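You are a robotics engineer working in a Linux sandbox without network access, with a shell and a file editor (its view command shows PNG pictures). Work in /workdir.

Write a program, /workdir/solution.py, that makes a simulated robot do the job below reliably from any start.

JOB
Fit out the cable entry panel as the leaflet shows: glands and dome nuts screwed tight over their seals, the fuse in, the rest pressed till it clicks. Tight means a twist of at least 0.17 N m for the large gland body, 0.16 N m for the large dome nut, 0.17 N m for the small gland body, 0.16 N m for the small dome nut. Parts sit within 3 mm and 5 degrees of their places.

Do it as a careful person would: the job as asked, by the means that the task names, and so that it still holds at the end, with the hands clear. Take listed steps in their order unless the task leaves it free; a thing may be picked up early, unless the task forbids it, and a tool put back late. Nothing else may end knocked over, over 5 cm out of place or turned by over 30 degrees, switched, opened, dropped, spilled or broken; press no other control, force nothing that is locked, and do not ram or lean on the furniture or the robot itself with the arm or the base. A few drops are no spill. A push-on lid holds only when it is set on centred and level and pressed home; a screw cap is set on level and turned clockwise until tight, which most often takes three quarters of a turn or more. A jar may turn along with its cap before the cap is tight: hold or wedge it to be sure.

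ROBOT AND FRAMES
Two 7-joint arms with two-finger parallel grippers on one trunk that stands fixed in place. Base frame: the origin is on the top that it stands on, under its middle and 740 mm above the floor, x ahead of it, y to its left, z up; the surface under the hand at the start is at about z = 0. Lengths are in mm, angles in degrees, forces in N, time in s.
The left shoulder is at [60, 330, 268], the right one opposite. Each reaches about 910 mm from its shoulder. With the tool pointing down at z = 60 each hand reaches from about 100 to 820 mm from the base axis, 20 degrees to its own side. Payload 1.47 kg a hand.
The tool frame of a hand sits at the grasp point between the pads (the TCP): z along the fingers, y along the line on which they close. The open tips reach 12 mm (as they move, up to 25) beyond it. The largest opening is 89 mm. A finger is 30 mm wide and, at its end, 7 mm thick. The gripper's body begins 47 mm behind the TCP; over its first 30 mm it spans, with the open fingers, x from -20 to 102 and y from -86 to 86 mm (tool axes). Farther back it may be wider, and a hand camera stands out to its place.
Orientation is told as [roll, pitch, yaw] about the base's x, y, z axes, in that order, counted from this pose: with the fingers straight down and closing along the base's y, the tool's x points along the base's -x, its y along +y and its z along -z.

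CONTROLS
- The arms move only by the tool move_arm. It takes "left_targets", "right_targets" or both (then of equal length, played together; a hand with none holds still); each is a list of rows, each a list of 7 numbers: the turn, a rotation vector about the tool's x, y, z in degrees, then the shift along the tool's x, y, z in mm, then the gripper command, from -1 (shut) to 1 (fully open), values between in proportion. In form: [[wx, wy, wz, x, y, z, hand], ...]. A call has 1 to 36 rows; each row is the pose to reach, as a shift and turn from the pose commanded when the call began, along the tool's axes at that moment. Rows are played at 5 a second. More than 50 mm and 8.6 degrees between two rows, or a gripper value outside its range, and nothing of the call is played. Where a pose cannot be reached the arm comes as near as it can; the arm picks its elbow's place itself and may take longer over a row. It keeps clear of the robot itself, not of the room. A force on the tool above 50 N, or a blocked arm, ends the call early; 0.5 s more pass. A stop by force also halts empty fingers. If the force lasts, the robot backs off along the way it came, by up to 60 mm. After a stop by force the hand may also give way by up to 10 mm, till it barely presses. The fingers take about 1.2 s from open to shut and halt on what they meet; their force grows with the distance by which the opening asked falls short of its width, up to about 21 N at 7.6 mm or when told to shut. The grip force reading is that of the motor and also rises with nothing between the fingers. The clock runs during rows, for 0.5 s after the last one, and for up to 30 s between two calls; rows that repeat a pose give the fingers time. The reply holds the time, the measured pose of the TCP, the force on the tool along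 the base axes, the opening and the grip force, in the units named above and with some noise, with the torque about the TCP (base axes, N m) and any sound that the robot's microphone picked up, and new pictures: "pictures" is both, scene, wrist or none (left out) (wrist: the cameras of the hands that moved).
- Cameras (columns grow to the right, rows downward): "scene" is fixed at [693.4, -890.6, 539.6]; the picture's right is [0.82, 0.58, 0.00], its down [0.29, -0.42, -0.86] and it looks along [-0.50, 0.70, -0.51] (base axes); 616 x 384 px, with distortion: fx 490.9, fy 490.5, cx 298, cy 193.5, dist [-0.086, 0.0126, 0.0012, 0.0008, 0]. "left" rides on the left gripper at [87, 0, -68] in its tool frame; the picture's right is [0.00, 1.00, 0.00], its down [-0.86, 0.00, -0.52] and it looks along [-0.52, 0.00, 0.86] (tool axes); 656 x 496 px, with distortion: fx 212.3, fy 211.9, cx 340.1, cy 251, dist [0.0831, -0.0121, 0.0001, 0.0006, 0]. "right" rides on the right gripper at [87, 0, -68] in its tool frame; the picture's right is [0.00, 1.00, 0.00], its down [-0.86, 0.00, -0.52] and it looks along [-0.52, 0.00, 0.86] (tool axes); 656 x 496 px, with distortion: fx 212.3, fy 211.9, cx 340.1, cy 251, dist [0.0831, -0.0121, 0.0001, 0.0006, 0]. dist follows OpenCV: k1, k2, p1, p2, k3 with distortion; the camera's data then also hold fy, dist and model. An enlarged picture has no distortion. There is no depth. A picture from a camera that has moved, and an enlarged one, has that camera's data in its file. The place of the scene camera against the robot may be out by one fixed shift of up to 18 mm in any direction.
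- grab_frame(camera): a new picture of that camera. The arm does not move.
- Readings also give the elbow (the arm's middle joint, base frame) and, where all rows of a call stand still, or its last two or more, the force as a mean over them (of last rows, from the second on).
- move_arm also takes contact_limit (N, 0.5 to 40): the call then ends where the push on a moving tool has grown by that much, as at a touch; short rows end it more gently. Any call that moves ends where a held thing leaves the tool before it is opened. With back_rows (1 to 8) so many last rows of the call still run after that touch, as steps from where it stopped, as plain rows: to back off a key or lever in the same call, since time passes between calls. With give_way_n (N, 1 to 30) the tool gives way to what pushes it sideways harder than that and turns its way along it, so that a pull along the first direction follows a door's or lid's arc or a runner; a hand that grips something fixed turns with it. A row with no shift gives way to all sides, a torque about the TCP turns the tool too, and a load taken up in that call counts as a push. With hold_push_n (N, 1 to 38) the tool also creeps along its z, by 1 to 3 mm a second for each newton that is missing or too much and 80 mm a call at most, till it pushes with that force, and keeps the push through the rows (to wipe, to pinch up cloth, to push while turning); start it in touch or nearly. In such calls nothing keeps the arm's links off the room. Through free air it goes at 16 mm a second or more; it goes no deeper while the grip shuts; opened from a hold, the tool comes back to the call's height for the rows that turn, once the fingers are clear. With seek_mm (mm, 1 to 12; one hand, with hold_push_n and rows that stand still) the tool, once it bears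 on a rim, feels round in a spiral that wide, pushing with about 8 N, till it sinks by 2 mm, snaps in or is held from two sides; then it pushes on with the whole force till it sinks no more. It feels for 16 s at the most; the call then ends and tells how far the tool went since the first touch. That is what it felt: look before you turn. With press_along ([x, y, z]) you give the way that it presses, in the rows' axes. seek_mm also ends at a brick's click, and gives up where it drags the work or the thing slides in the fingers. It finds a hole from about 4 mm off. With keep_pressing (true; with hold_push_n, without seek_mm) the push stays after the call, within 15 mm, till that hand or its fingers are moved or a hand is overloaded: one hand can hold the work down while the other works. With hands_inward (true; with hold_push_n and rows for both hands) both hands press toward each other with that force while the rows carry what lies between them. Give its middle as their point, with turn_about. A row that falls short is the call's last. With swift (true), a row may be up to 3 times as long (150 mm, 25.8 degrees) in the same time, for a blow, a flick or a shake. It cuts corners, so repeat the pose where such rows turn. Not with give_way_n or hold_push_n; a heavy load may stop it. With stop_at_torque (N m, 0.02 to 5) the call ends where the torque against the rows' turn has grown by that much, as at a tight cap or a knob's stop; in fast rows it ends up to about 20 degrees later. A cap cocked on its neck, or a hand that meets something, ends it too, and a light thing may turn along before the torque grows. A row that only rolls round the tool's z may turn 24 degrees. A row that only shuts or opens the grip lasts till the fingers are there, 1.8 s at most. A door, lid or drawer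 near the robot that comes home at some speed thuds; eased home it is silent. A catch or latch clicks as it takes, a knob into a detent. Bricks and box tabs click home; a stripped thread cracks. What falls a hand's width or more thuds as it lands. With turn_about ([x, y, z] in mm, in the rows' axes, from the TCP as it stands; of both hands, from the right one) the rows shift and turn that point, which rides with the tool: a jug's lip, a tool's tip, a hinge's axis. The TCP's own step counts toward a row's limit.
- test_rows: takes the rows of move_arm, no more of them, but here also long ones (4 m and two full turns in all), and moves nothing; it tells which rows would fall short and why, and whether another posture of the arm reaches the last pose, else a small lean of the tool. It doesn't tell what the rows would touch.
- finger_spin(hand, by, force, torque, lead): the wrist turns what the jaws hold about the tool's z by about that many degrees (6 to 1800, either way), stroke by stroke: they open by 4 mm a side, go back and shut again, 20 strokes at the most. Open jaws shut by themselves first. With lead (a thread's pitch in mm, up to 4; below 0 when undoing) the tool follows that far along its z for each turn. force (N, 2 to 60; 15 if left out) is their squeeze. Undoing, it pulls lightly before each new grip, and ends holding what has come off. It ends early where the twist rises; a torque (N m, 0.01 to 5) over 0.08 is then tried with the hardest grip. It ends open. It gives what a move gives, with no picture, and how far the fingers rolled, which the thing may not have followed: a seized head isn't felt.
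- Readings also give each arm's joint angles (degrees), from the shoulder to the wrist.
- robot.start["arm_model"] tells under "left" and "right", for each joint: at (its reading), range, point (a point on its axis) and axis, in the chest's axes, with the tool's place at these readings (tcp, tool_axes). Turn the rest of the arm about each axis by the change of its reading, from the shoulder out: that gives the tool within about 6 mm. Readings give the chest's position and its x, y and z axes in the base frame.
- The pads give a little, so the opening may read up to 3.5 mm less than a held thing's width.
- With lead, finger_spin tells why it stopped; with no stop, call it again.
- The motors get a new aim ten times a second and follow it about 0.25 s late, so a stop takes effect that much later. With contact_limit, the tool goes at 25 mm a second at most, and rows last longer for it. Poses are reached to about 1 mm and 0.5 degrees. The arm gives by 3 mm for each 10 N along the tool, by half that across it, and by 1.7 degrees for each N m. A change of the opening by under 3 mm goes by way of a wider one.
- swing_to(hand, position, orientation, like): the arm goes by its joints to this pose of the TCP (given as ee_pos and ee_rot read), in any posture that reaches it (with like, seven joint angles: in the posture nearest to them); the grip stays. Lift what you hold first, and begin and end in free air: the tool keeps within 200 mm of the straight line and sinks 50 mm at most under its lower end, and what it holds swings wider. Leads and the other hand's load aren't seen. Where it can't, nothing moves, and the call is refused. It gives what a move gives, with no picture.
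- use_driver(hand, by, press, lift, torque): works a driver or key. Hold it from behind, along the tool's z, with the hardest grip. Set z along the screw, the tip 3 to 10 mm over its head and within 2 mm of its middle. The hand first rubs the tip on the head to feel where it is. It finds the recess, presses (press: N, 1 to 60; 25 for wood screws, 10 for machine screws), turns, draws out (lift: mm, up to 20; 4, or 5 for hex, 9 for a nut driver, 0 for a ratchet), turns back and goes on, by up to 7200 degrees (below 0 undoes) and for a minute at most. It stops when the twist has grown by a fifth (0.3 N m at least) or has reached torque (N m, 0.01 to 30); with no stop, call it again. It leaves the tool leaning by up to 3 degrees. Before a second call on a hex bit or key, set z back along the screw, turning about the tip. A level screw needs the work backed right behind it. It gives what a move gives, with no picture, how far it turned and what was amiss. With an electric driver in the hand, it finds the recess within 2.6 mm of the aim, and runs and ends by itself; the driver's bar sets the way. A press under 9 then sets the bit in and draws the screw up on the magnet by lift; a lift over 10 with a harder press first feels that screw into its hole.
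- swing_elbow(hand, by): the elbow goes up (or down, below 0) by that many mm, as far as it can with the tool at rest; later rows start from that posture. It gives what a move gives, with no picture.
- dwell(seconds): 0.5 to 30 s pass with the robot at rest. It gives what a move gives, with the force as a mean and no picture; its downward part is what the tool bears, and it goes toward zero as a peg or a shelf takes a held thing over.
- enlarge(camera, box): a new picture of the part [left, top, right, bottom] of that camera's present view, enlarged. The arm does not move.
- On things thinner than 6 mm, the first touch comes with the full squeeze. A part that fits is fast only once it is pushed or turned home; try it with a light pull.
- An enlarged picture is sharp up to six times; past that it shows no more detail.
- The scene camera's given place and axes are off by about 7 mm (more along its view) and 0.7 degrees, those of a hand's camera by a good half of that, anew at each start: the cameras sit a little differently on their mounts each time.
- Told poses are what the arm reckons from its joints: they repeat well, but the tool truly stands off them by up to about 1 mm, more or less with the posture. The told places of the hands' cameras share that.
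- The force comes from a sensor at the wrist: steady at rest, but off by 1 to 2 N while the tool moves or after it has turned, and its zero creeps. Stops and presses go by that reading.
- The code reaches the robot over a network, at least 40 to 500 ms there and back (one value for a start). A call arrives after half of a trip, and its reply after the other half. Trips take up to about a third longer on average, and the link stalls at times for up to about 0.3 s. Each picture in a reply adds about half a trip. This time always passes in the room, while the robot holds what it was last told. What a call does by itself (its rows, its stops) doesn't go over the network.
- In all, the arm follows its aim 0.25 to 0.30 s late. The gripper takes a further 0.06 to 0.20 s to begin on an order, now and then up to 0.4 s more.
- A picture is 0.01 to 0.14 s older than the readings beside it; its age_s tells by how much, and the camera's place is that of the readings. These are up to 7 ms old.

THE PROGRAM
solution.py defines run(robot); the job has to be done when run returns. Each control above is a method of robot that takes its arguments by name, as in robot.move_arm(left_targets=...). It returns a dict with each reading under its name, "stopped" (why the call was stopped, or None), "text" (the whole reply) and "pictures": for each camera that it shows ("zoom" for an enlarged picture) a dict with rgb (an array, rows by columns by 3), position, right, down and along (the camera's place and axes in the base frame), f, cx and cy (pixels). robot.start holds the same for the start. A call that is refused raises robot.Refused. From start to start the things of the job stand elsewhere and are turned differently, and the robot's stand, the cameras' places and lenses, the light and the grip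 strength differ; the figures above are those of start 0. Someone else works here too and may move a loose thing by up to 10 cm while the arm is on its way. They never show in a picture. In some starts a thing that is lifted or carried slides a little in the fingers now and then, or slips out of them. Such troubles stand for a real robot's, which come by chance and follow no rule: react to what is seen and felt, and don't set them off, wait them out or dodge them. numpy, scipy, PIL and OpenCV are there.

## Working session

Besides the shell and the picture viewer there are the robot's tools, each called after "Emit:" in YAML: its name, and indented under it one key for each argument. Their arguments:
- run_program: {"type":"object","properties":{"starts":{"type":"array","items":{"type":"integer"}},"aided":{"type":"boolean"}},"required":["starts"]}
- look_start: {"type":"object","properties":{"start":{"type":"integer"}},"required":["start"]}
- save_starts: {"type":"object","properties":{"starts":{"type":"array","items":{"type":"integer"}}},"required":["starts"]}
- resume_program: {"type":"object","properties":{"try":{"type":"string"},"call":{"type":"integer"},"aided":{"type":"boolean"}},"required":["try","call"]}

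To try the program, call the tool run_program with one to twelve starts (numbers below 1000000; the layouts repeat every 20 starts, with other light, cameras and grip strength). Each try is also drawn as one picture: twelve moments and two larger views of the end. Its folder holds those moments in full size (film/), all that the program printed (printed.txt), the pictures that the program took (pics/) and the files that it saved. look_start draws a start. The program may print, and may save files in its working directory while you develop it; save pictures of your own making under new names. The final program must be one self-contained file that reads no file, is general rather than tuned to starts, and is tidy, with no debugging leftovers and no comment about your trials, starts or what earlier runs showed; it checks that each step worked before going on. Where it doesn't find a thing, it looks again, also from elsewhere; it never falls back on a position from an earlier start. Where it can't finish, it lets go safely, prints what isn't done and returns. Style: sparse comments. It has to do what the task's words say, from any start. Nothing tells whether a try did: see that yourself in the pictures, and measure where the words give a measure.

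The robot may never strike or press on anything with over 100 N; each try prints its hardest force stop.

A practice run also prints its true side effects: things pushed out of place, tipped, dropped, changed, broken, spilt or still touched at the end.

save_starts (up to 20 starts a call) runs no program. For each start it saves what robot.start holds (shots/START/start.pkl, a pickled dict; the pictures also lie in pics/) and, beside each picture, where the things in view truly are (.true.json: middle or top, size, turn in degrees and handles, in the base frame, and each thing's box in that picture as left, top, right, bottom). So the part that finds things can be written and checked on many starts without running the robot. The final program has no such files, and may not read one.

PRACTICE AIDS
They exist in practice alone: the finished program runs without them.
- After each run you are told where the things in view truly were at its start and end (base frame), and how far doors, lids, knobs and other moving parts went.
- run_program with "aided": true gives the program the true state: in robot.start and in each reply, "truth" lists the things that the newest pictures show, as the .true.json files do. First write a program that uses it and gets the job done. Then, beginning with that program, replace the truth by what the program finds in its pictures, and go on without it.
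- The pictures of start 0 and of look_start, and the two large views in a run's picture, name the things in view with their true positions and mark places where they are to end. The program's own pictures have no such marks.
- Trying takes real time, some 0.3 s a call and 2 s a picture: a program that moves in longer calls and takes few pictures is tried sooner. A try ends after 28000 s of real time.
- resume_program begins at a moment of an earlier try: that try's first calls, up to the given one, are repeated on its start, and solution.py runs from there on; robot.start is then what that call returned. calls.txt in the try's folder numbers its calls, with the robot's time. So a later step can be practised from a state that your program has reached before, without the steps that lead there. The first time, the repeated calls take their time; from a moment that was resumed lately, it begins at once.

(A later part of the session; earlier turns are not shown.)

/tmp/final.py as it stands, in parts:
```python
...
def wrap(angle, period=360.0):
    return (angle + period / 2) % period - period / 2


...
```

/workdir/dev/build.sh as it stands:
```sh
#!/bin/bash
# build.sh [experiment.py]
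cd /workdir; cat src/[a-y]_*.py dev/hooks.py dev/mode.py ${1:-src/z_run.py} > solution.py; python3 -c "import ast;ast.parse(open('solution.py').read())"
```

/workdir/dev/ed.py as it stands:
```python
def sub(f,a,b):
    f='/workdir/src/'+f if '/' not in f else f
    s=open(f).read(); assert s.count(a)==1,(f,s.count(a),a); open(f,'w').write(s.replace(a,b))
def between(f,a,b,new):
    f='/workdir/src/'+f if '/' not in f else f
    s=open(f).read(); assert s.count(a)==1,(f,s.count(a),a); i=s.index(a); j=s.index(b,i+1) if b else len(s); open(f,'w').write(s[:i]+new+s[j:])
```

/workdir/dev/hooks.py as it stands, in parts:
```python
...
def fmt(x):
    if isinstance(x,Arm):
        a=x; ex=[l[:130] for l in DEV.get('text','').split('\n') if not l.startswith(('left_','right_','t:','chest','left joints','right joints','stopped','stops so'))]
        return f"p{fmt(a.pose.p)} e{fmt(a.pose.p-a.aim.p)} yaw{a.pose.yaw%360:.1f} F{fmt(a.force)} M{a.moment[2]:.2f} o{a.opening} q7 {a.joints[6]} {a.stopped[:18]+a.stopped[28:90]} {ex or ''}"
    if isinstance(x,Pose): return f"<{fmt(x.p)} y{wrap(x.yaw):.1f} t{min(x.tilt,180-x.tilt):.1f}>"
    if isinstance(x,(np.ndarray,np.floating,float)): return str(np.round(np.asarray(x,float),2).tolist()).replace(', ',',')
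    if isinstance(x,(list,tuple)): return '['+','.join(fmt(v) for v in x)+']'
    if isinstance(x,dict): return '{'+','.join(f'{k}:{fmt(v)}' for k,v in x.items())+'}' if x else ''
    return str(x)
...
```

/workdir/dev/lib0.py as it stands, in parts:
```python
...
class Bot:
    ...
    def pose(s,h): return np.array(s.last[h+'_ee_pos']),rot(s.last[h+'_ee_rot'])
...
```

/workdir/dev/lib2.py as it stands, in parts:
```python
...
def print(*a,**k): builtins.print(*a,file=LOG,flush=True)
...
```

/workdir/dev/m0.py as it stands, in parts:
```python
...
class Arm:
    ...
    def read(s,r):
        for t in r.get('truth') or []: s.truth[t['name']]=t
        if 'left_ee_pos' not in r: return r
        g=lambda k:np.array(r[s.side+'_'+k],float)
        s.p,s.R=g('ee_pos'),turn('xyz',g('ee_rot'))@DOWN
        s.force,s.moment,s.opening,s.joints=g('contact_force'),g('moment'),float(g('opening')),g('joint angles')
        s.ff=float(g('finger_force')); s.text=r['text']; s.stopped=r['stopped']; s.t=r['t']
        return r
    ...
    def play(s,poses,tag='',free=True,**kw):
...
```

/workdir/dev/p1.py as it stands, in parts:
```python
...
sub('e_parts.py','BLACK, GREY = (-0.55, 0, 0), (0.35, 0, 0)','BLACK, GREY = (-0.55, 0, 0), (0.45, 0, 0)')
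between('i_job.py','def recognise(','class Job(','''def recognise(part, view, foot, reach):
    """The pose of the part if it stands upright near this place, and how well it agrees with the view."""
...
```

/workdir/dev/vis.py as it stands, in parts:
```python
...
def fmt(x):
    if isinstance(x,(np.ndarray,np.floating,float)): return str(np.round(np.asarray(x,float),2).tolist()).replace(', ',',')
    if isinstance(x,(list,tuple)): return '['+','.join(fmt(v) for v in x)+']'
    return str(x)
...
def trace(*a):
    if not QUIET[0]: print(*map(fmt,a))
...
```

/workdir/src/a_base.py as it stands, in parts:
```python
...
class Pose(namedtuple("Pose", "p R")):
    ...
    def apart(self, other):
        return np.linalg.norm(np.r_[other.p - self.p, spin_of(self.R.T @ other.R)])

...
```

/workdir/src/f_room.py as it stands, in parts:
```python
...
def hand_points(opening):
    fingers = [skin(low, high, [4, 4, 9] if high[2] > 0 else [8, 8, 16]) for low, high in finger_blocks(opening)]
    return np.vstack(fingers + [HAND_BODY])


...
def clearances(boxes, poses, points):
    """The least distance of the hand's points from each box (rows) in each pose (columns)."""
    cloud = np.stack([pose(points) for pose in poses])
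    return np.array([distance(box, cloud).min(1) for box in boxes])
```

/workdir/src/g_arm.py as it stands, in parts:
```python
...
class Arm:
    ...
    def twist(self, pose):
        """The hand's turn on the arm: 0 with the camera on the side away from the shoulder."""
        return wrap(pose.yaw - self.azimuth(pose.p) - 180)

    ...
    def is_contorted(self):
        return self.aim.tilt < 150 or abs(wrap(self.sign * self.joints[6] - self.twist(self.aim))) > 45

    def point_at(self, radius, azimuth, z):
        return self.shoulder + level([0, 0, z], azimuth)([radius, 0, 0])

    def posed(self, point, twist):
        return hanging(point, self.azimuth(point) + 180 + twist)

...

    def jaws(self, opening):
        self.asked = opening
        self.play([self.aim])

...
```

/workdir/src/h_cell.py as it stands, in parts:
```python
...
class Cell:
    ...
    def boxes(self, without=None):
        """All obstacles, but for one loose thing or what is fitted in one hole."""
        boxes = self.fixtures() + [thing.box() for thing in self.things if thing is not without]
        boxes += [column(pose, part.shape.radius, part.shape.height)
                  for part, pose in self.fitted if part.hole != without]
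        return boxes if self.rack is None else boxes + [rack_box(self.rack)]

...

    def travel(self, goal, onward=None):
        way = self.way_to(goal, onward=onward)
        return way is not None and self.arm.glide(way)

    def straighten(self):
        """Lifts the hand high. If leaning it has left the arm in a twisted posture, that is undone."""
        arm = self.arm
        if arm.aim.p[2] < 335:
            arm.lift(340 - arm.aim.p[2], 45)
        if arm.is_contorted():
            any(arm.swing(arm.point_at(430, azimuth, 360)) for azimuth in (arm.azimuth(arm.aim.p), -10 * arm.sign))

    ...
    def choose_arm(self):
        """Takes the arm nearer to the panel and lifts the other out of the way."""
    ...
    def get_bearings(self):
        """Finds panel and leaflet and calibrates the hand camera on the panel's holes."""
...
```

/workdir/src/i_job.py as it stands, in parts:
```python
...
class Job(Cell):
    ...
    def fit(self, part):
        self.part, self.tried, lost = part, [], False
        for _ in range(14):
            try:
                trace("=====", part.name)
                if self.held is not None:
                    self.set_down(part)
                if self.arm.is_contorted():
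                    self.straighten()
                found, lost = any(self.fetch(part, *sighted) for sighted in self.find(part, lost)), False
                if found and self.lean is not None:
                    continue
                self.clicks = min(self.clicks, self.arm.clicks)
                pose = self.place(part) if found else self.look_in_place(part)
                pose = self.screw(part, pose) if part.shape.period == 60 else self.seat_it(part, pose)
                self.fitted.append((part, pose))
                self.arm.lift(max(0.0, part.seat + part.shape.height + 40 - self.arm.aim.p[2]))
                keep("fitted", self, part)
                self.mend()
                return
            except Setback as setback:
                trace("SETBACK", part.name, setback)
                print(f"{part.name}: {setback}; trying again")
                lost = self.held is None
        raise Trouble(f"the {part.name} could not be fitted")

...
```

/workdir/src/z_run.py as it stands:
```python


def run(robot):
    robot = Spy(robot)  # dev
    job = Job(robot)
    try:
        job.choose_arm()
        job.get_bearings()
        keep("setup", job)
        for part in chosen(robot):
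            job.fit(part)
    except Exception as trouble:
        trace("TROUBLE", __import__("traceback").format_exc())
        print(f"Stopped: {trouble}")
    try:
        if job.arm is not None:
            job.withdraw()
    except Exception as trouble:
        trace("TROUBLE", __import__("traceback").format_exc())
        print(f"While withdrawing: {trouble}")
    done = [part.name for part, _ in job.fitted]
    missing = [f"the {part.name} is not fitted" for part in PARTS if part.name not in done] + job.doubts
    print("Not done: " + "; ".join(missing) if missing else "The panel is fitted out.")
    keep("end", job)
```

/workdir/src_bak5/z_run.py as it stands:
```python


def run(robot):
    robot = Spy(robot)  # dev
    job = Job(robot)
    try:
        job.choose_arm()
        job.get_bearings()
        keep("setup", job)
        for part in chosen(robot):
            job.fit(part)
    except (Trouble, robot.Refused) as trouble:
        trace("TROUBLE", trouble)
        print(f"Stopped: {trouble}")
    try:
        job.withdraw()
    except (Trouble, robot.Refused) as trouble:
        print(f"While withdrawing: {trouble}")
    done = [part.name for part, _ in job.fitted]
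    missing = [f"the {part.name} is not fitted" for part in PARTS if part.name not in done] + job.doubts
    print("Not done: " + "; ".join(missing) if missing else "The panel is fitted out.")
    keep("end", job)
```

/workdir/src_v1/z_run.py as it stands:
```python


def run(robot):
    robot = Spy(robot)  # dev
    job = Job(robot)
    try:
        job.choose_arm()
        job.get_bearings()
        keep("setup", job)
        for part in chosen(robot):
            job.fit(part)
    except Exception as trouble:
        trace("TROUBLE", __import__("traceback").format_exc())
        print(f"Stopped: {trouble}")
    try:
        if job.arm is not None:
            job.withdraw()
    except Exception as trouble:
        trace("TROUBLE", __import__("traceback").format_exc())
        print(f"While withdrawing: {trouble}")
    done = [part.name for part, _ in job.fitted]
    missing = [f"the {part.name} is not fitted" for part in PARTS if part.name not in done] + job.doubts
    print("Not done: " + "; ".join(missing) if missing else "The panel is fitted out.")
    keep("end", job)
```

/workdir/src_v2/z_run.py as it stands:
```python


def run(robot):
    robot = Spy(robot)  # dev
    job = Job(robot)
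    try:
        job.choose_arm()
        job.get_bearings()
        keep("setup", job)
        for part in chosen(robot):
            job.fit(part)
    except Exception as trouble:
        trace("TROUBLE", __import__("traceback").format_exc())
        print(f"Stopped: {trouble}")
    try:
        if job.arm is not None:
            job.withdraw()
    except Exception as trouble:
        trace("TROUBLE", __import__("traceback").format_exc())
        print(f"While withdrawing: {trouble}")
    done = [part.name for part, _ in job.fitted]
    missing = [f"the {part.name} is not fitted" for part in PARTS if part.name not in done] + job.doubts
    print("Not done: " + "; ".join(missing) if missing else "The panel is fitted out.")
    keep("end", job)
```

```bash
cd /workdir; cat > dev/x11.py <<'E'


def run(robot):
    job = Job(robot)
    job.choose_arm(); job.get_bearings()
    arm = job.arm
    rng = np.random.default_rng(int(abs(robot.start['left_ee_pos'][0]) * 10))
    for k in range(30):
        goal = arm.posed(arm.point_at(rng.uniform(225, 560), arm.sign * rng.uniform(-75, 25), 150), rng.uniform(-150, 150))
        if clearances(job.boxes(), [goal], hand_points(0)).min() < 25 or not job.travel(goal):
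            continue
        line = f"X t{DEV['t']:.0f} r{np.linalg.norm((goal.p - arm.shoulder)[:2]):.0f} {fmt(arm.joints[:3])}"
        if abs(arm.joints[2]) > 30:
            before, t = arm.pose, DEV['t']
            try:
                reply = robot.swing_elbow(hand=arm.side, by=300)
                arm.read(reply)
                line += f" -> {fmt(arm.joints[:3])} moved {before.apart(arm.pose):.1f} in {DEV['t'] - t:.1f}s " + ' '.join(l[:110] for l in reply['text'].split('\n') if not l.startswith(('left_', 'right_', 't:', 'chest', 'stops so')))
                arm.play([arm.aim] * 2)
                line += f" then {arm.joints[2]} off {arm.aim.apart(arm.pose):.1f}"
            except robot.Refused as e:
                line += f" refused {e}"
        trace(line)
E
dev/build.sh dev/x11.py
```

```text
(no output)
```

Emit:
run_program:
  starts: [369,365]
  aided: true

```text
start 369: the program ran to its end; ended at 200 s after 102 calls; force stops 0; side effects: none; picture: runs/039_start369/film.png
truly, at the start (base frame, mm): blue gland seal middle [291.0, 57.0, 11.0], turned -41.0 degrees; fuse middle [508.0, -186.0, 20.0], turned -39.0 degrees; large gland body middle [130.0, -87.0, 16.0], turned -20.0 degrees; large dome nut middle [125.0, 22.0, 11.0], turned -28.0 degrees; small gland body middle [28.0, -87.0, 16.0], turned -61.0 degrees; small dome nut middle [209.0, 108.0, 11.0], turned 6.0 degrees; mains inlet middle [474.0, -370.0, 14.0], turned -9.0 degrees; green indicator middle [539.0, -211.0, 22.0], turned -39.0 degrees; white grommet middle [559.0, -352.0, 9.0], turned -35.0 degrees; fuse holder middle [477.0, -161.0, 20.0], turned -39.0 degrees; fuse cap middle [520.0, -113.0, 7.0], turned -22.0 degrees; leaflet middle [560.0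, 77.0, 133.0], turned -36.0 degrees; parts block middle [508.0, -186.0, 8.0], turned -39.0 degrees
truly, at the end (base frame, mm): blue gland seal middle [291.0, 57.0, 11.0], turned -41.0 degrees; fuse middle [508.0, -186.0, 20.0], turned -39.0 degrees; large gland body middle [130.0, -87.0, 16.0], turned -20.0 degrees; large dome nut middle [125.0, 22.0, 11.0], turned -28.0 degrees; small gland body middle [28.0, -87.0, 16.0], turned -61.0 degrees; small dome nut middle [209.0, 108.0, 11.0], turned 6.0 degrees; mains inlet middle [474.0, -370.0, 14.0], turned -9.0 degrees; green indicator middle [539.0, -211.0, 22.0], turned -39.0 degrees; white grommet middle [559.0, -352.0, 9.0], turned -35.0 degrees; fuse holder middle [477.0, -161.0, 20.0], turned -39.0 degrees; fuse cap middle [520.0, -113.0, 7.0], turned -22.0 degrees; parts block middle [508.0, -186.0, 8.0], turned -39.0 degrees

start 365: the program ran to its end; ended at 156 s after 85 calls; force stops 0; side effects: none; picture: runs/039_start365/film.png
truly, at the start (base frame, mm): red gland seal middle [459.0, 378.0, 11.0], turned -120.0 degrees; blue gland seal middle [567.0, 365.0, 11.0], turned -111.0 degrees; large gland body middle [375.0, 466.0, 16.0], turned -118.0 degrees; large dome nut middle [436.0, 223.0, 11.0], turned -95.0 degrees; small gland body middle [447.0, 514.0, 16.0], turned -104.0 degrees; small dome nut middle [596.0, 292.0, 11.0], turned -128.0 degrees; mains inlet middle [150.0, 170.0, 14.0], turned -129.0 degrees; green indicator middle [149.0, -109.0, 22.0], turned -162.0 degrees; white grommet middle [110.0, -6.0, 9.0], turned -118.0 degrees; fuse holder middle [225.0, -84.0, 20.0], turned -162.0 degrees; leaflet middle [548.0, 17.0, 133.0], turned -144.0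 degrees; parts block middle [187.0, -96.0, 8.0], turned -162.0 degrees
truly, at the end (base frame, mm): red gland seal middle [459.0, 378.0, 11.0], turned -120.0 degrees; blue gland seal middle [567.0, 365.0, 11.0], turned -111.0 degrees; large gland body middle [375.0, 466.0, 16.0], turned -118.0 degrees; large dome nut middle [436.0, 223.0, 11.0], turned -95.0 degrees; small gland body middle [447.0, 514.0, 16.0], turned -104.0 degrees; small dome nut middle [596.0, 292.0, 11.0], turned -128.0 degrees; mains inlet middle [150.0, 170.0, 14.0], turned -129.0 degrees; green indicator middle [149.0, -109.0, 22.0], turned -162.0 degrees; white grommet middle [110.0, -6.0, 9.0], turned -118.0 degrees; fuse holder middle [225.0, -84.0, 20.0], turned -162.0 degrees; fuse cap middle [137.0, 46.0, 7.0], turned -163.0 degrees; parts block middle [187.0, -96.0, 8.0], turned -162.0 degrees; leaflet middle [548.0, 17.0, 133.0], turned -144.0 degrees
```

```bash
cd /workdir; grep -h " X " runs/039_*/log.txt | cut -d' ' -f3- | cut -c1-230
```

```text
t51 r472 [-34.7,9.1,49.8] -> [-34.7,9.1,49.8] moved 0.2 in 0.9s left hand out of reach, approached as far as the arm can: row 1 then 49.8 off 0.4
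t57 r246 [-35.6,-53.6,40.9] -> [-3.0,-42.8,8.8] moved 0.5 in 1.4s left hand out of reach, approached as far as the arm can: row 1 then 9.0 off 0.4
t63 r306 [5.1,-30.3,-29.7]
t66 r421 [13.5,-3.8,-25.7]
t69 r409 [37.9,-5.6,-3.1]
t76 r252 [2.7,-41.5,13.0]
t78 r323 [-4.2,-23.1,-9.9]
t82 r417 [29.8,-4.6,34.0] -> [29.8,-4.6,34.0] moved 0.4 in 0.9s left hand out of reach, approached as far as the arm can: row 1 then 34.0 off 0.4
t87 r322 [49.4,-24.5,19.8]
t93 r477 [-13.3,6.7,0.7]
t101 r456 [15.6,3.5,24.4]
t109 r385 [-1.1,-10.9,23.9]
t110 r443 [-9.1,0.7,17.5]
t116 r348 [21.2,-18.2,18.8]
t119 r428 [-3.9,-1.9,-0.9]
t121 r313 [21.5,-27.2,23.4]
t125 r299 [33.8,-28.3,-2.2]
t128 r328 [2.0,-21.8,-2.4]
t130 r254 [1.3,-40.4,-4.7]
t132 r501 [-1.9,11.2,-8.5]
t135 r526 [10.4,15.6,-14.2]
t138 r393 [3.4,-9.0,-21.5]
t139 r496 [6.2,10.6,-18.2]
t149 r518 [50.4,14.3,16.6]
t156 r343 [38.9,-19.3,14.7]
t56 r298 [38.4,-37.9,-42.5] -> [9.0,-29.1,-13.6] moved 0.7 in 1.7s right hand out of reach, approached as far as the arm can: row 1 then -13.7 off 0.8
t64 r305 [0.5,-35.1,42.0] -> [14.3,-30.1,28.7] moved 0.3 in 1.5s right hand out of reach, approached as far as the arm can: row 1 then 28.8 off 0.5
t73 r473 [6.1,6.7,-23.9]
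t77 r242 [-0.5,-44.0,-7.7]
t82 r282 [-34.4,-34.1,21.0]
t88 r265 [23.2,-37.1,4.1]
t92 r318 [10.7,-30.2,39.6] -> [41.2,-24.0,9.5] moved 0.3 in 1.7s right hand out of reach, approached as far as the arm can: row 1 then 9.6 off 0.6
t99 r421 [46.2,-3.2,3.2]
t101 r467 [52.2,5.0,10.4]
t106 r511 [15.1,14.9,-32.8] -> [15.1,15.0,-32.8] moved 0.4 in 1.2s right hand out of reach, approached as far as the arm can: row 1 then -32.8 off 1.3
t112 r359 [45.2,-16.5,22.2]
t117 r343 [34.3,-33.1,-57.1] -> [14.5,-23.2,-38.7] moved 1.0 in 1.5s right hand out of reach, approached as far as the arm can: row 1 then -38.8 off 0.4
t123 r287 [29.6,-31.4,3.4]
t126 r468 [35.4,5.5,-3.9]
t130 r539 [12.7,19.7,-25.6]
t134 r319 [22.2,-24.4,-12.2]
t138 r302 [61.4,-27.6,5.9]
t143 r252 [23.5,-40.8,5.6]
t151 r276 [68.0,-48.8,-48.2] -> [44.5,-37.1,-26.3] moved 0.4 in 1.7s right hand out of reach, approached as far as the arm can: row 1 then -26.4 off 0.4
t158 r390 [43.8,-8.9,8.1]
t163 r489 [51.7,9.2,18.0]
t168 r274 [30.2,-35.8,13.6]
t172 r315 [6.7,-27.5,27.8]
t175 r347 [21.5,-22.7,39.7] -> [34.7,-19.7,26.8] moved 0.7 in 1.4s right hand out of reach, approached as far as the arm can: row 1 then 26.8 off 0.4
t180 r412 [27.1,-5.1,20.3]
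t183 r431 [-3.1,-1.6,-7.3]
t186 r307 [-1.3,-26.5,1.1]
t190 r545 [17.4,19.5,17.2]
t193 r389 [-5.7,-9.2,-1.1]
t200 r437 [-2.4,-0.4,-14.2]
```

```bash
cd /workdir; cp -r src src_bak10; cd dev; python3 - <<'E'
from ed import *
sub('g_arm.py','''        return self.aim.tilt < 150 or abs(wrap(self.sign * self.joints[6] - self.twist(self.aim))) > 45
''','''        wrist = wrap(self.sign * self.joints[6] - self.twist(self.aim))
        return self.aim.tilt < 150 or abs(wrist) > 45 or abs(self.joints[2]) > 90
''')
sub('g_arm.py','''    def jaws(self, opening):
''','''    def raise_elbow(self):
        """Left to itself, the elbow drifts sideways until the shoulder's joints are at their ends."""
        if abs(self.joints[1]) > 15 and 30 < abs(self.joints[2]) < 90:
            self.read(self.robot.swing_elbow(hand=self.side, by=300))
            trace("   elbow", self.joints)
            self.fixes = 1

    def jaws(self, opening):
''')
sub('h_cell.py','''    def travel(self, goal, onward=None):
        way =''','''    def travel(self, goal, onward=None):
        """Takes the empty hand along, if it can go on from the goal to the onward pose."""
        if self.arm.is_contorted():
            self.straighten()
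        self.arm.raise_elbow()
        way =''')
sub('h_cell.py','''"""Lifts the hand high. If leaning it has left the arm in a twisted posture, that is undone."""''','''"""Lifts the hand high. If the arm has got into a twisted posture, that is undone."""''')
sub('i_job.py','''                if self.arm.is_contorted():
                    self.straighten()
''','')
sub('/workdir/dev/hooks.py','''o{a.opening} q7 {a.joints[6]}''','''o{a.opening} q2 {a.joints[1]} q3 {a.joints[2]} q7 {a.joints[6]}''')
E
cd ..; dev/build.sh; cat dev/final.py | head -40
```

```text
"""Builds the final solution.py: src without the dev lines. Reports unused names and long lines."""
import ast, glob, sys, builtins
text = ''.join(open(f).read() for f in sorted(glob.glob('/workdir/src/*.py')))
drop = set()
for node in ast.walk(ast.parse(text)):
    if isinstance(node, ast.Expr) and isinstance(node.value, ast.Call) and getattr(node.value.func, 'id', '') in ('trace', 'keep'):
        drop |= set(range(node.lineno, node.end_lineno + 1))
lines = [l for k, l in enumerate(text.split('\n'), 1) if k not in drop and not l.endswith('# dev')]
text = '\n'.join(lines).replace('chosen(robot)', 'PARTS')
tree = ast.parse(text)
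out = sys.argv[1] if len(sys.argv) > 1 else '/workdir/solution.py'
open(out, 'w').write(text)
loads = {n.id for n in ast.walk(tree) if isinstance(n, ast.Name) and isinstance(n.ctx, ast.Load)}
attrs = {n.attr for n in ast.walk(tree) if isinstance(n, ast.Attribute) and isinstance(n.ctx, ast.Load)}
defined = set(dir(builtins))
for n in ast.walk(tree):
    if isinstance(n, (ast.FunctionDef, ast.ClassDef)):
        defined.add(n.name)
        if n.name not in loads | attrs and not n.name.startswith('__') and n.name != 'run': print('unused def', n.name)
    if isinstance(n, ast.arg): defined.add(n.arg)
    if isinstance(n, ast.alias): defined.add(n.asname or n.name)
    if isinstance(n, ast.ExceptHandler): defined.add(n.name)
    if isinstance(n, ast.Name) and isinstance(n.ctx, ast.Store): defined.add(n.id)
    if isinstance(n, ast.Attribute) and isinstance(n.ctx, ast.Store) and n.attr not in attrs: print('unused attr', n.attr)
    if isinstance(n, ast.FunctionDef):
        names = [m for m in ast.walk(n) if isinstance(m, ast.Name)]
        used = {m.id for m in names if isinstance(m.ctx, ast.Load)}
        for name in {m.id for m in names if isinstance(m.ctx, ast.Store)} | {a.arg for a in n.args.args}:
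            if name not in used and name not in ('_', 'self'): print('unused local', n.name, name)
for n in tree.body:
    if isinstance(n, ast.Assign):
        for m in ast.walk(n):
            if isinstance(m, ast.Name) and isinstance(m.ctx, ast.Store) and m.id not in loads: print('unused global', m.id)
print('undefined', loads - defined)
print(len(lines), 'lines;', sum(len(l) > 120 for l in lines), 'over 120; longest', max(map(len, lines)))
```

Emit:
run_program:
  starts: [369,379,380,381,382,386,388,389,393,394]
  aided: false

```text
start 369: the program ran to its end; ended at 1093 s after 587 calls; force stops 0; side effects: none; picture: runs/040_start369/film.png
truly, at the start (base frame, mm): blue gland seal middle [291.0, 57.0, 11.0], turned -41.0 degrees; fuse middle [508.0, -186.0, 20.0], turned -39.0 degrees; large gland body middle [130.0, -87.0, 16.0], turned -20.0 degrees; large dome nut middle [125.0, 22.0, 11.0], turned -28.0 degrees; small gland body middle [28.0, -87.0, 16.0], turned -61.0 degrees; small dome nut middle [209.0, 108.0, 11.0], turned 6.0 degrees; mains inlet middle [474.0, -370.0, 14.0], turned -9.0 degrees; green indicator middle [539.0, -211.0, 22.0], turned -39.0 degrees; white grommet middle [559.0, -352.0, 9.0], turned -35.0 degrees; fuse holder middle [477.0, -161.0, 20.0], turned -39.0 degrees; fuse cap middle [520.0, -113.0, 7.0], turned -22.0 degrees; leaflet middle [560.0, 77.0, 133.0], turned -36.0 degrees; parts block middle [508.0, -186.0, 8.0], turned -39.0 degrees
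truly, at the end (base frame, mm): red gland seal middle [270.0, -106.0, 66.0], turned -80.0 degrees; blue gland seal middle [317.0, -153.0, 66.0], turned -66.0 degrees; fuse middle [338.0, -211.0, 50.0], turned -26.0 degrees; large gland body middle [269.0, -105.0, 53.0], turned -13.0 degrees; large dome nut middle [269.0, -105.0, 72.0], turned 50.0 degrees; small gland body middle [317.0, -153.0, 53.0], turned -56.0 degrees; small dome nut middle [317.0, -153.0, 72.0], turned 51.0 degrees; mains inlet middle [411.0, -214.0, 43.0], turned -45.0 degrees; green indicator middle [373.0, -175.0, 43.0], turned -28.0 degrees; white grommet middle [375.0, -250.0, 47.0], turned 55.0 degrees; fuse holder middle [338.0, -211.0, 41.0], turned -31.0 degrees; fuse cap middle [338.0, -211.0, 63.0], turned -29.0 degrees; parts block middle [506.0, -186.0, 8.0], turned -39.0 degrees; leaflet middle [560.0, 77.0, 133.0], turned -36.0 degrees
small gland body: it slipped out of the fingers; trying again
large dome nut: it slipped out of the fingers; trying again
The panel is fitted out.

start 379: the program ran to its end; ended at 632 s after 427 calls; force stops 0; side effects: none; picture: runs/040_start379/film.png
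truly, at the start (base frame, mm): red gland seal middle [108.0, -30.0, 11.0], turned -61.0 degrees; blue gland seal middle [179.0, 148.0, 11.0], turned -37.0 degrees; fuse middle [551.0, -250.0, 20.0], turned -44.0 degrees; large gland body middle [288.0, 16.0, 16.0], turned -5.0 degrees; large dome nut middle [236.0, 67.0, 11.0], turned -18.0 degrees; small gland body middle [78.0, 80.0, 16.0], turned -34.0 degrees; small dome nut middle [269.0, 163.0, 11.0], turned -38.0 degrees; mains inlet middle [340.0, -305.0, 14.0], turned 7.0 degrees; green indicator middle [579.0, -278.0, 22.0], turned -44.0 degrees; white grommet middle [498.0, -356.0, 9.0], turned -8.0 degrees; fuse holder middle [522.0, -222.0, 20.0], turned -44.0 degrees; fuse cap middle [494.0, -138.0, 7.0], turned -83.0 degrees; leaflet middle [529.0, 63.0, 133.0], turned -48.0 degrees; parts block middle [551.0, -250.0, 8.0], turned -44.0 degrees
truly, at the end (base frame, mm): red gland seal middle [234.0, -70.0, 66.0], turned -80.0 degrees; blue gland seal middle [282.0, -117.0, 66.0], turned -67.0 degrees; fuse middle [302.0, -176.0, 50.0], turned -26.0 degrees; large gland body middle [234.0, -70.0, 53.0], turned -64.0 degrees; large dome nut middle [234.0, -70.0, 72.0], turned 3.0 degrees; small gland body middle [281.0, -117.0, 53.0], turned -106.0 degrees; small dome nut middle [281.0, -117.0, 72.0], turned 92.0 degrees; mains inlet middle [376.0, -178.0, 43.0], turned -45.0 degrees; green indicator middle [338.0, -140.0, 43.0], turned -10.0 degrees; white grommet middle [339.0, -215.0, 47.0], turned 60.0 degrees; fuse holder middle [303.0, -175.0, 41.0], turned -27.0 degrees; fuse cap middle [303.0, -175.0, 64.0], turned -80.0 degrees; parts block middle [550.0, -251.0, 8.0], turned -44.0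 degrees; leaflet middle [529.0, 63.0, 133.0], turned -48.0 degrees
The panel is fitted out.

start 380: the program ran to its end; ended at 752 s after 442 calls; force stops 0; side effects: none; picture: runs/040_start380/film.png
truly, at the start (base frame, mm): red gland seal middle [167.0, -44.0, 11.0], turned -24.0 degrees; blue gland seal middle [214.0, 52.0, 11.0], turned -67.0 degrees; fuse middle [586.0, -307.0, 20.0], turned -41.0 degrees; large gland body middle [21.0, -151.0, 16.0], turned -25.0 degrees; large dome nut middle [297.0, -62.0, 11.0], turned -34.0 degrees; small gland body middle [89.0, -64.0, 16.0], turned -59.0 degrees; small dome nut middle [55.0, 68.0, 11.0], turned -55.0 degrees; mains inlet middle [483.0, -241.0, 14.0], turned -34.0 degrees; green indicator middle [616.0, -333.0, 22.0], turned -41.0 degrees; white grommet middle [386.0, -410.0, 9.0], turned -35.0 degrees; fuse holder middle [555.0, -281.0, 20.0], turned -41.0 degrees; fuse cap middle [499.0, -386.0, 7.0], turned -79.0 degrees; leaflet middle [488.0, 20.0, 133.0], turned -42.0 degrees; parts block middle [586.0, -307.0, 8.0], turned -41.0 degrees
truly, at the end (base frame, mm): red gland seal middle [234.0, -141.0, 66.0], turned -52.0 degrees; blue gland seal middle [281.0, -188.0, 66.0], turned -108.0 degrees; fuse middle [302.0, -246.0, 50.0], turned -17.0 degrees; large gland body middle [234.0, -141.0, 53.0], turned 167.0 degrees; large dome nut middle [234.0, -141.0, 72.0], turned -125.0 degrees; small gland body middle [281.0, -188.0, 53.0], turned 2.0 degrees; small dome nut middle [281.0, -188.0, 72.0], turned -158.0 degrees; mains inlet middle [376.0, -249.0, 43.0], turned -45.0 degrees; green indicator middle [338.0, -211.0, 43.0], turned -17.0 degrees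; white grommet middle [339.0, -286.0, 47.0], turned -87.0 degrees; fuse holder middle [303.0, -246.0, 41.0], turned -22.0 degrees; fuse cap middle [303.0, -246.0, 64.0], turned -61.0 degrees; leaflet middle [488.0, 20.0, 133.0], turned -42.0 degrees; parts block middle [583.0, -307.0, 8.0], turned -40.0 degrees
The panel is fitted out.

start 381: the program ran to its end; ended at 715 s after 480 calls; force stops 0; side effects: none; picture: runs/040_start381/film.png
truly, at the start (base frame, mm): red gland seal middle [474.0, 366.0, 11.0], turned -161.0 degrees; blue gland seal middle [515.0, 409.0, 11.0], turned -131.0 degrees; fuse middle [239.0, -48.0, 20.0], turned -126.0 degrees; large gland body middle [389.0, 447.0, 16.0], turned -116.0 degrees; large dome nut middle [440.0, 196.0, 11.0], turned -76.0 degrees; small gland body middle [433.0, 508.0, 16.0], turned -105.0 degrees; small dome nut middle [447.0, 304.0, 11.0], turned -108.0 degrees; mains inlet middle [51.0, 79.0, 14.0], turned -128.0 degrees; green indicator middle [216.0, -81.0, 22.0], turned -126.0 degrees; white grommet middle [118.0, -87.0, 9.0], turned -117.0 degrees; fuse holder middle [263.0, -16.0, 20.0], turned -126.0 degrees; fuse cap middle [136.0, -17.0, 7.0], turned -109.0 degrees; leaflet middle [553.0, -17.0, 133.0], turned -130.0 degrees; parts block middle [239.0, -48.0, 8.0], turned -126.0 degrees
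truly, at the end (base frame, mm): red gland seal middle [354.0, 261.0, 66.0], turned -174.0 degrees; blue gland seal middle [307.0, 214.0, 66.0], turned -164.0 degrees; fuse middle [249.0, 193.0, 50.0], turned -100.0 degrees; large gland body middle [354.0, 261.0, 53.0], turned 77.0 degrees; large dome nut middle [354.0, 261.0, 72.0], turned -127.0 degrees; small gland body middle [307.0, 214.0, 53.0], turned 125.0 degrees; small dome nut middle [307.0, 214.0, 72.0], turned 145.0 degrees; mains inlet middle [246.0, 119.0, 43.0], turned -135.0 degrees; green indicator middle [284.0, 157.0, 43.0], turned -88.0 degrees; white grommet middle [209.0, 156.0, 47.0], turned 163.0 degrees; fuse holder middle [249.0, 192.0, 41.0], turned -101.0 degrees; fuse cap middle [249.0, 192.0, 63.0], turned -70.0 degrees; parts block middle [239.0, -47.0, 8.0], turned -125.0 degrees; leaflet middle [553.0, -17.0, 133.0], turned -130.0 degrees
blue gland seal: it is no longer where it was seen; trying again
The panel is fitted out.

start 382: the program ran to its end; ended at 841 s after 487 calls; force stops 0; side effects: none; picture: runs/040_start382/film.png
truly, at the start (base frame, mm): red gland seal middle [156.0, 31.0, 11.0], turned -75.0 degrees; blue gland seal middle [112.0, 103.0, 11.0], turned -58.0 degrees; fuse middle [507.0, -163.0, 20.0], turned -62.0 degrees; large gland body middle [140.0, -93.0, 16.0], turned -73.0 degrees; large dome nut middle [320.0, 87.0, 11.0], turned 7.0 degrees; small gland body middle [79.0, -54.0, 16.0], turned -43.0 degrees; small dome nut middle [84.0, 47.0, 11.0], turned -1.0 degrees; mains inlet middle [477.0, -320.0, 14.0], turned -10.0 degrees; green indicator middle [526.0, -198.0, 22.0], turned -62.0 degrees; white grommet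 middle [404.0, -364.0, 9.0], turned -63.0 degrees; fuse holder middle [488.0, -127.0, 20.0], turned -62.0 degrees; fuse cap middle [468.0, -402.0, 7.0], turned -80.0 degrees; leaflet middle [521.0, 99.0, 133.0], turned -47.0 degrees; parts block middle [507.0, -163.0, 8.0], turned -62.0 degrees
truly, at the end (base frame, mm): red gland seal middle [270.0, -105.0, 66.0], turned -103.0 degrees; blue gland seal middle [317.0, -153.0, 66.0], turned -114.0 degrees; fuse middle [338.0, -211.0, 50.0], turned -52.0 degrees; large gland body middle [269.0, -105.0, 53.0], turned 107.0 degrees; large dome nut middle [269.0, -105.0, 72.0], turned -129.0 degrees; small gland body middle [317.0, -153.0, 53.0], turned 64.0 degrees; small dome nut middle [317.0, -153.0, 72.0], turned -88.0 degrees; mains inlet middle [412.0, -214.0, 43.0], turned -45.0 degrees; green indicator middle [373.0, -175.0, 43.0], turned -51.0 degrees; white grommet middle [375.0, -250.0, 47.0], turned 29.0 degrees; fuse holder middle [338.0, -211.0, 41.0], turned -68.0 degrees; fuse cap middle [338.0, -211.0, 63.0], turned -43.0 degrees; parts block middle [506.0, -163.0, 8.0], turned -61.0 degrees; leaflet middle [521.0, 99.0, 133.0], turned -47.0 degrees
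small gland body: it is no longer where it was seen; trying again
The panel is fitted out.

start 386: the program ran to its end; ended at 988 s after 511 calls; force stops 0; side effects: none; picture: runs/040_start386/film.png
truly, at the start (base frame, mm): red gland seal middle [175.0, 38.0, 11.0], turned -77.0 degrees; blue gland seal middle [54.0, -48.0, 11.0], turned -14.0 degrees; fuse middle [601.0, -195.0, 20.0], turned -74.0 degrees; large gland body middle [53.0, -131.0, 16.0], turned -31.0 degrees; large dome nut middle [249.0, -17.0, 11.0], turned 5.0 degrees; small gland body middle [121.0, -57.0, 16.0], turned -37.0 degrees; small dome nut middle [120.0, 106.0, 11.0], turned -2.0 degrees; mains inlet middle [446.0, -345.0, 14.0], turned -42.0 degrees; green indicator middle [612.0, -234.0, 22.0], turned -74.0 degrees; white grommet middle [530.0, -364.0, 9.0], turned -28.0 degrees; fuse holder middle [590.0, -157.0, 20.0], turned -74.0 degrees; fuse cap middle [455.0, -239.0, 7.0], turned -18.0 degrees; parts block middle [601.0, -195.0, 8.0], turned -74.0 degrees; leaflet middle [421.0, 74.0, 133.0], turned -32.0 degrees
truly, at the end (base frame, mm): red gland seal middle [234.0, -141.0, 66.0], turned -105.0 degrees; blue gland seal middle [281.0, -188.0, 66.0], turned -57.0 degrees; fuse middle [303.0, -246.0, 50.0], turned -70.0 degrees; large gland body middle [234.0, -141.0, 53.0], turned -132.0 degrees; large dome nut middle [234.0, -141.0, 72.0], turned -9.0 degrees; small gland body middle [281.0, -188.0, 53.0], turned 3.0 degrees; small dome nut middle [281.0, -188.0, 72.0], turned 144.0 degrees; mains inlet middle [376.0, -249.0, 43.0], turned -45.0 degrees; green indicator middle [338.0, -211.0, 43.0], turned -64.0 degrees; white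 grommet middle [339.0, -286.0, 47.0], turned -79.0 degrees; fuse holder middle [303.0, -246.0, 41.0], turned -70.0 degrees; fuse cap middle [303.0, -246.0, 63.0], turned -14.0 degrees; leaflet middle [421.0, 74.0, 133.0], turned -32.0 degrees; parts block middle [600.0, -196.0, 8.0], turned -74.0 degrees
large gland body: the fingers could not get down beside it; trying again
large gland body: the fingers could not get down beside it; trying again
The panel is fitted out.

start 388: the program ran to its end; ended at 1148 s after 602 calls; force stops 0; side effects: none; picture: runs/040_start388/film.png
truly, at the start (base frame, mm): red gland seal middle [94.0, -12.0, 11.0], turned -25.0 degrees; blue gland seal middle [190.0, 127.0, 11.0], turned -23.0 degrees; fuse middle [465.0, -203.0, 20.0], turned -61.0 degrees; large gland body middle [301.0, -59.0, 16.0], turned -12.0 degrees; large dome nut middle [336.0, 14.0, 11.0], turned 0.0 degrees; small gland body middle [66.0, -186.0, 16.0], turned -38.0 degrees; small dome nut middle [275.0, 48.0, 11.0], turned -29.0 degrees; mains inlet middle [347.0, -415.0, 14.0], turned -31.0 degrees; green indicator middle [485.0, -238.0, 22.0], turned -61.0 degrees; white grommet middle [527.0, -279.0, 9.0], turned -65.0 degrees; fuse holder middle [446.0, -168.0, 20.0], turned -61.0 degrees; fuse cap middle [444.0, -331.0, 7.0], turned -40.0 degrees; leaflet middle [537.0, 31.0, 133.0], turned -49.0 degrees; parts block middle [465.0, -203.0, 8.0], turned -61.0 degrees
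truly, at the end (base frame, mm): red gland seal middle [234.0, -141.0, 66.0], turned -57.0 degrees; blue gland seal middle [282.0, -188.0, 66.0], turned -64.0 degrees; fuse middle [303.0, -246.0, 50.0], turned -56.0 degrees; large gland body middle [234.0, -141.0, 53.0], turned 168.0 degrees; large dome nut middle [234.0, -141.0, 72.0], turned 53.0 degrees; small gland body middle [281.0, -188.0, 53.0], turned 3.0 degrees; small dome nut middle [281.0, -188.0, 72.0], turned 149.0 degrees; mains inlet middle [376.0, -249.0, 43.0], turned -45.0 degrees; green indicator middle [338.0, -211.0, 43.0], turned -53.0 degrees; white grommet middle [339.0, -286.0, 47.0], turned -116.0 degrees; fuse holder middle [303.0, -246.0, 41.0], turned -72.0 degrees; fuse cap middle [303.0, -246.0, 63.0], turned -21.0 degrees; parts block middle [464.0, -203.0, 8.0], turned -61.0 degrees; leaflet middle [537.0, 31.0, 133.0], turned -49.0 degrees
small gland body: it slipped out of the fingers; trying again
small gland body: it slipped out of the fingers; trying again
mains inlet: it is no longer where it was seen; trying again
The panel is fitted out.

start 389: the simulator could not run this start; take another

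start 393: the program ran to its end; ended at 875 s after 478 calls; force stops 0; side effects: none; picture: runs/040_start393/film.png
truly, at the start (base frame, mm): red gland seal middle [269.0, -71.0, 11.0], turned -24.0 degrees; blue gland seal middle [181.0, 100.0, 11.0], turned -77.0 degrees; fuse middle [580.0, -258.0, 20.0], turned -20.0 degrees; large gland body middle [95.0, -197.0, 16.0], turned -9.0 degrees; large dome nut middle [312.0, -32.0, 11.0], turned -31.0 degrees; small gland body middle [58.0, -61.0, 16.0], turned -60.0 degrees; small dome nut middle [208.0, 154.0, 11.0], turned -47.0 degrees; mains inlet middle [293.0, -385.0, 14.0], turned -29.0 degrees; green indicator middle [618.0, -271.0, 22.0], turned -20.0 degrees; white grommet middle [570.0, -401.0, 9.0], turned -66.0 degrees; fuse holder middle [542.0, -244.0, 20.0], turned -20.0 degrees; fuse cap middle [472.0, -182.0, 7.0], turned -81.0 degrees; leaflet middle [464.0, 46.0, 133.0], turned -46.0 degrees; parts block middle [580.0, -258.0, 8.0], turned -20.0 degrees
truly, at the end (base frame, mm): red gland seal middle [234.0, -140.0, 66.0], turned -23.0 degrees; blue gland seal middle [281.0, -188.0, 66.0], turned -120.0 degrees; fuse middle [302.0, -246.0, 50.0], turned -14.0 degrees; large gland body middle [234.0, -141.0, 53.0], turned -57.0 degrees; large dome nut middle [234.0, -141.0, 72.0], turned -127.0 degrees; small gland body middle [281.0, -188.0, 53.0], turned 3.0 degrees; small dome nut middle [281.0, -188.0, 72.0], turned 87.0 degrees; mains inlet middle [376.0, -249.0, 43.0], turned -45.0 degrees; green indicator middle [338.0, -211.0, 43.0], turned 4.0 degrees; white grommet middle [339.0, -286.0, 47.0], turned -87.0 degrees; fuse holder middle [303.0, -246.0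, 41.0], turned -15.0 degrees; fuse cap middle [303.0, -246.0, 63.0], turned -77.0 degrees; parts block middle [574.0, -255.0, 8.0], turned -20.0 degrees; leaflet middle [464.0, 46.0, 133.0], turned -46.0 degrees
The panel is fitted out.

start 394: the program ran to its end; ended at 715 s after 431 calls; force stops 0; side effects: none; picture: runs/040_start394/film.png
truly, at the start (base frame, mm): red gland seal middle [404.0, 441.0, 11.0], turned -130.0 degrees; blue gland seal middle [459.0, 451.0, 11.0], turned -104.0 degrees; large gland body middle [295.0, 356.0, 16.0], turned -144.0 degrees; large dome nut middle [486.0, 231.0, 11.0], turned -74.0 degrees; small gland body middle [407.0, 518.0, 16.0], turned -140.0 degrees; small dome nut middle [545.0, 277.0, 11.0], turned -108.0 degrees; mains inlet middle [24.0, 104.0, 14.0], turned -82.0 degrees; green indicator middle [210.0, -43.0, 22.0], turned -122.0 degrees; white grommet middle [140.0, -88.0, 9.0], turned -156.0 degrees; fuse holder middle [253.0, 25.0, 20.0], turned -122.0 degrees; leaflet middle [558.0, 39.0, 133.0], turned -129.0 degrees; parts block middle [231.0, -9.0, 8.0], turned -122.0 degrees
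truly, at the end (base frame, mm): red gland seal middle [355.0, 261.0, 66.0], turned -160.0 degrees; blue gland seal middle [307.0, 214.0, 66.0], turned -145.0 degrees; fuse middle [249.0, 192.0, 50.0], turned -96.0 degrees; large gland body middle [354.0, 261.0, 53.0], turned 17.0 degrees; large dome nut middle [354.0, 261.0, 72.0], turned 113.0 degrees; small gland body middle [307.0, 214.0, 53.0], turned 5.0 degrees; small dome nut middle [307.0, 214.0, 72.0], turned 28.0 degrees; mains inlet middle [246.0, 119.0, 43.0], turned -134.0 degrees; green indicator middle [284.0, 157.0, 43.0], turned -85.0 degrees; white grommet middle [209.0, 156.0, 47.0], turned 139.0 degrees; fuse holder middle [249.0, 192.0, 41.0], turned -98.0 degrees; fuse cap middle [249.0, 192.0, 63.0], turned -115.0 degrees; parts block middle [231.0, -7.0, 8.0], turned -122.0 degrees; leaflet middle [558.0, 39.0, 133.0], turned -129.0 degrees
The panel is fitted out.
```

```bash
cd /workdir; for d in runs/040_*; do [ -f $d/log.txt ] && python3 - $d <<'E'
import sys,re
t=open(sys.argv[1]+'/log.txt').read(); t=t[t.index('====='):]
q=[(float(a),float(b)) for a,b in re.findall(r'q2 (\S+) q3 (\S+)',t)]
print(sys.argv[1][-3:],'max|q2| %.0f max|q3| %.0f'%(max(abs(a) for a,b in q),max(abs(b) for a,b in q)),'elbow',t.count('   elbow'),'swing',t.count('   swing'),'no way',t.count('no way'),'BUMP',t.count('BUMP'),'stock',t.count(' stock'),'sought',t.count('sought'),'pops',len(re.findall(r'heard:[^\]]*pop',t)))
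E
done; echo; awk '/===== large gland body/{n++} /===== small gland body/{exit} n' runs/040_start393/log.txt | grep -E "way to \[23|inserted|inspect|stop_at_torque|move 3 " | cut -c1-215 | tail -32
```

```text
369 max|q2| 94 max|q3| 64 elbow 10 swing 2 no way 0 BUMP 0 stock 3 sought 1 pops 0
379 max|q2| 53 max|q3| 49 elbow 2 swing 0 no way 0 BUMP 0 stock 0 sought 2 pops 0
380 max|q2| 89 max|q3| 91 elbow 6 swing 1 no way 3 BUMP 0 stock 0 sought 4 pops 0
381 max|q2| 50 max|q3| 50 elbow 3 swing 0 no way 0 BUMP 0 stock 1 sought 3 pops 0
382 max|q2| 62 max|q3| 64 elbow 5 swing 0 no way 0 BUMP 0 stock 2 sought 1 pops 0
386 max|q2| 73 max|q3| 77 elbow 9 swing 0 no way 0 BUMP 0 stock 2 sought 1 pops 0
388 max|q2| 69 max|q3| 56 elbow 7 swing 1 no way 4 BUMP 0 stock 4 sought 2 pops 0
393 max|q2| 62 max|q3| 69 elbow 7 swing 0 no way 0 BUMP 0 stock 1 sought 0 pops 0
394 max|q2| 55 max|q3| 59 elbow 3 swing 0 no way 0 BUMP 0 stock 0 sought 2 pops 0

109    move 3  p[137.0,23.6,88.1] e[0.38,0.32,-0.3] yaw228.3 F[0.5,0.1,-0.2] M-0.02 o46.5 q2 13.2 q3 -69.0 q7 8.5  
141   way to [234.4,-140.13,90.1] 135.1 at 90.1
152  inserted 0.17 0
156    move 15 {stop_at_torque:0.5} p[234.1,-141.1,77.5] e[0.16,0.69,-0.11] yaw243.0 F[0.9,3.5,-0.5] M0.01 o37.2 q2 -27.7 q3 -13.6 q7 -9.3  
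160  inspect 0.8 <[233.74,-141.37,42.79] y2.4 t0.0> proud 5.79 
167    move 14 {stop_at_torque:0.25} p[233.6,-141.3,75.9] e[-0.07,-0.64,-0.22] yaw77.2 F[0.4,2.1,-1.0] M-0.02 o37.2 q2 -28.0 q3 22.3 q7 138.6  
173  inspect 0.84 <[233.81,-141.69,41.46] y77.3 t0.0> proud 4.46 
180    move 15 {stop_at_torque:0.25} p[233.6,-141.2,74.9] e[-0.03,-0.12,-0.01] yaw77.5 F[0.6,3.1,-0.7] M0.00 o37.2 q2 -27.9 q3 22.0 q7 138.0  
186  inspect 0.84 <[233.87,-141.43,40.22] y77.5 t0.0> proud 3.22 
193    move 15 {stop_at_torque:0.25} p[233.6,-141.3,73.7] e[-0.01,-0.21,0.09] yaw77.2 F[1.3,3.5,-0.7] M0.00 o37.2 q2 -27.3 q3 21.1 q7 139.3  
199  inspect 0.84 <[233.96,-141.58,39.18] y77.3 t0.0> proud 2.18 
206    move 15 {stop_at_torque:0.25} p[234.0,-140.9,72.6] e[0.34,0.18,0.02] yaw126.0 F[1.4,4.0,-0.5] M-0.09 o37.5 q2 -26.2 q3 12.3 q7 95.0 stopped in row 14 d): the torque grew by the amount asked; the commanded pos
210  inspect 0.8 <[233.74,-141.27,38.13] y124.6 t0.0> proud 1.13 
217    move 3  p[234.0,-141.0,72.8] e[0.23,0.06,0.08] yaw4.1 F[0.3,-0.1,-0.3] M0.32 o37.2 q2 -30.4 q3 -37.2 q7 -116.5  
218    move 3  p[234.0,-141.0,72.8] e[0.23,0.06,0.08] yaw3.0 F[0.5,-0.1,-0.1] M0.30 o37.2 q2 -30.3 q3 -37.0 q7 -115.5  
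220    move 3  p[234.0,-141.0,72.8] e[0.23,0.06,0.09] yaw2.2 F[0.8,-0.4,0.2] M0.47 o37.2 q2 -30.2 q3 -36.8 q7 -114.9  
223    move 3  p[233.9,-140.8,106.8] e[0.13,0.26,-0.2] yaw1.2 F[-0.2,0.3,-0.2] M0.00 o47.7 q2 -37.9 q3 -33.2 q7 -114.1  
```

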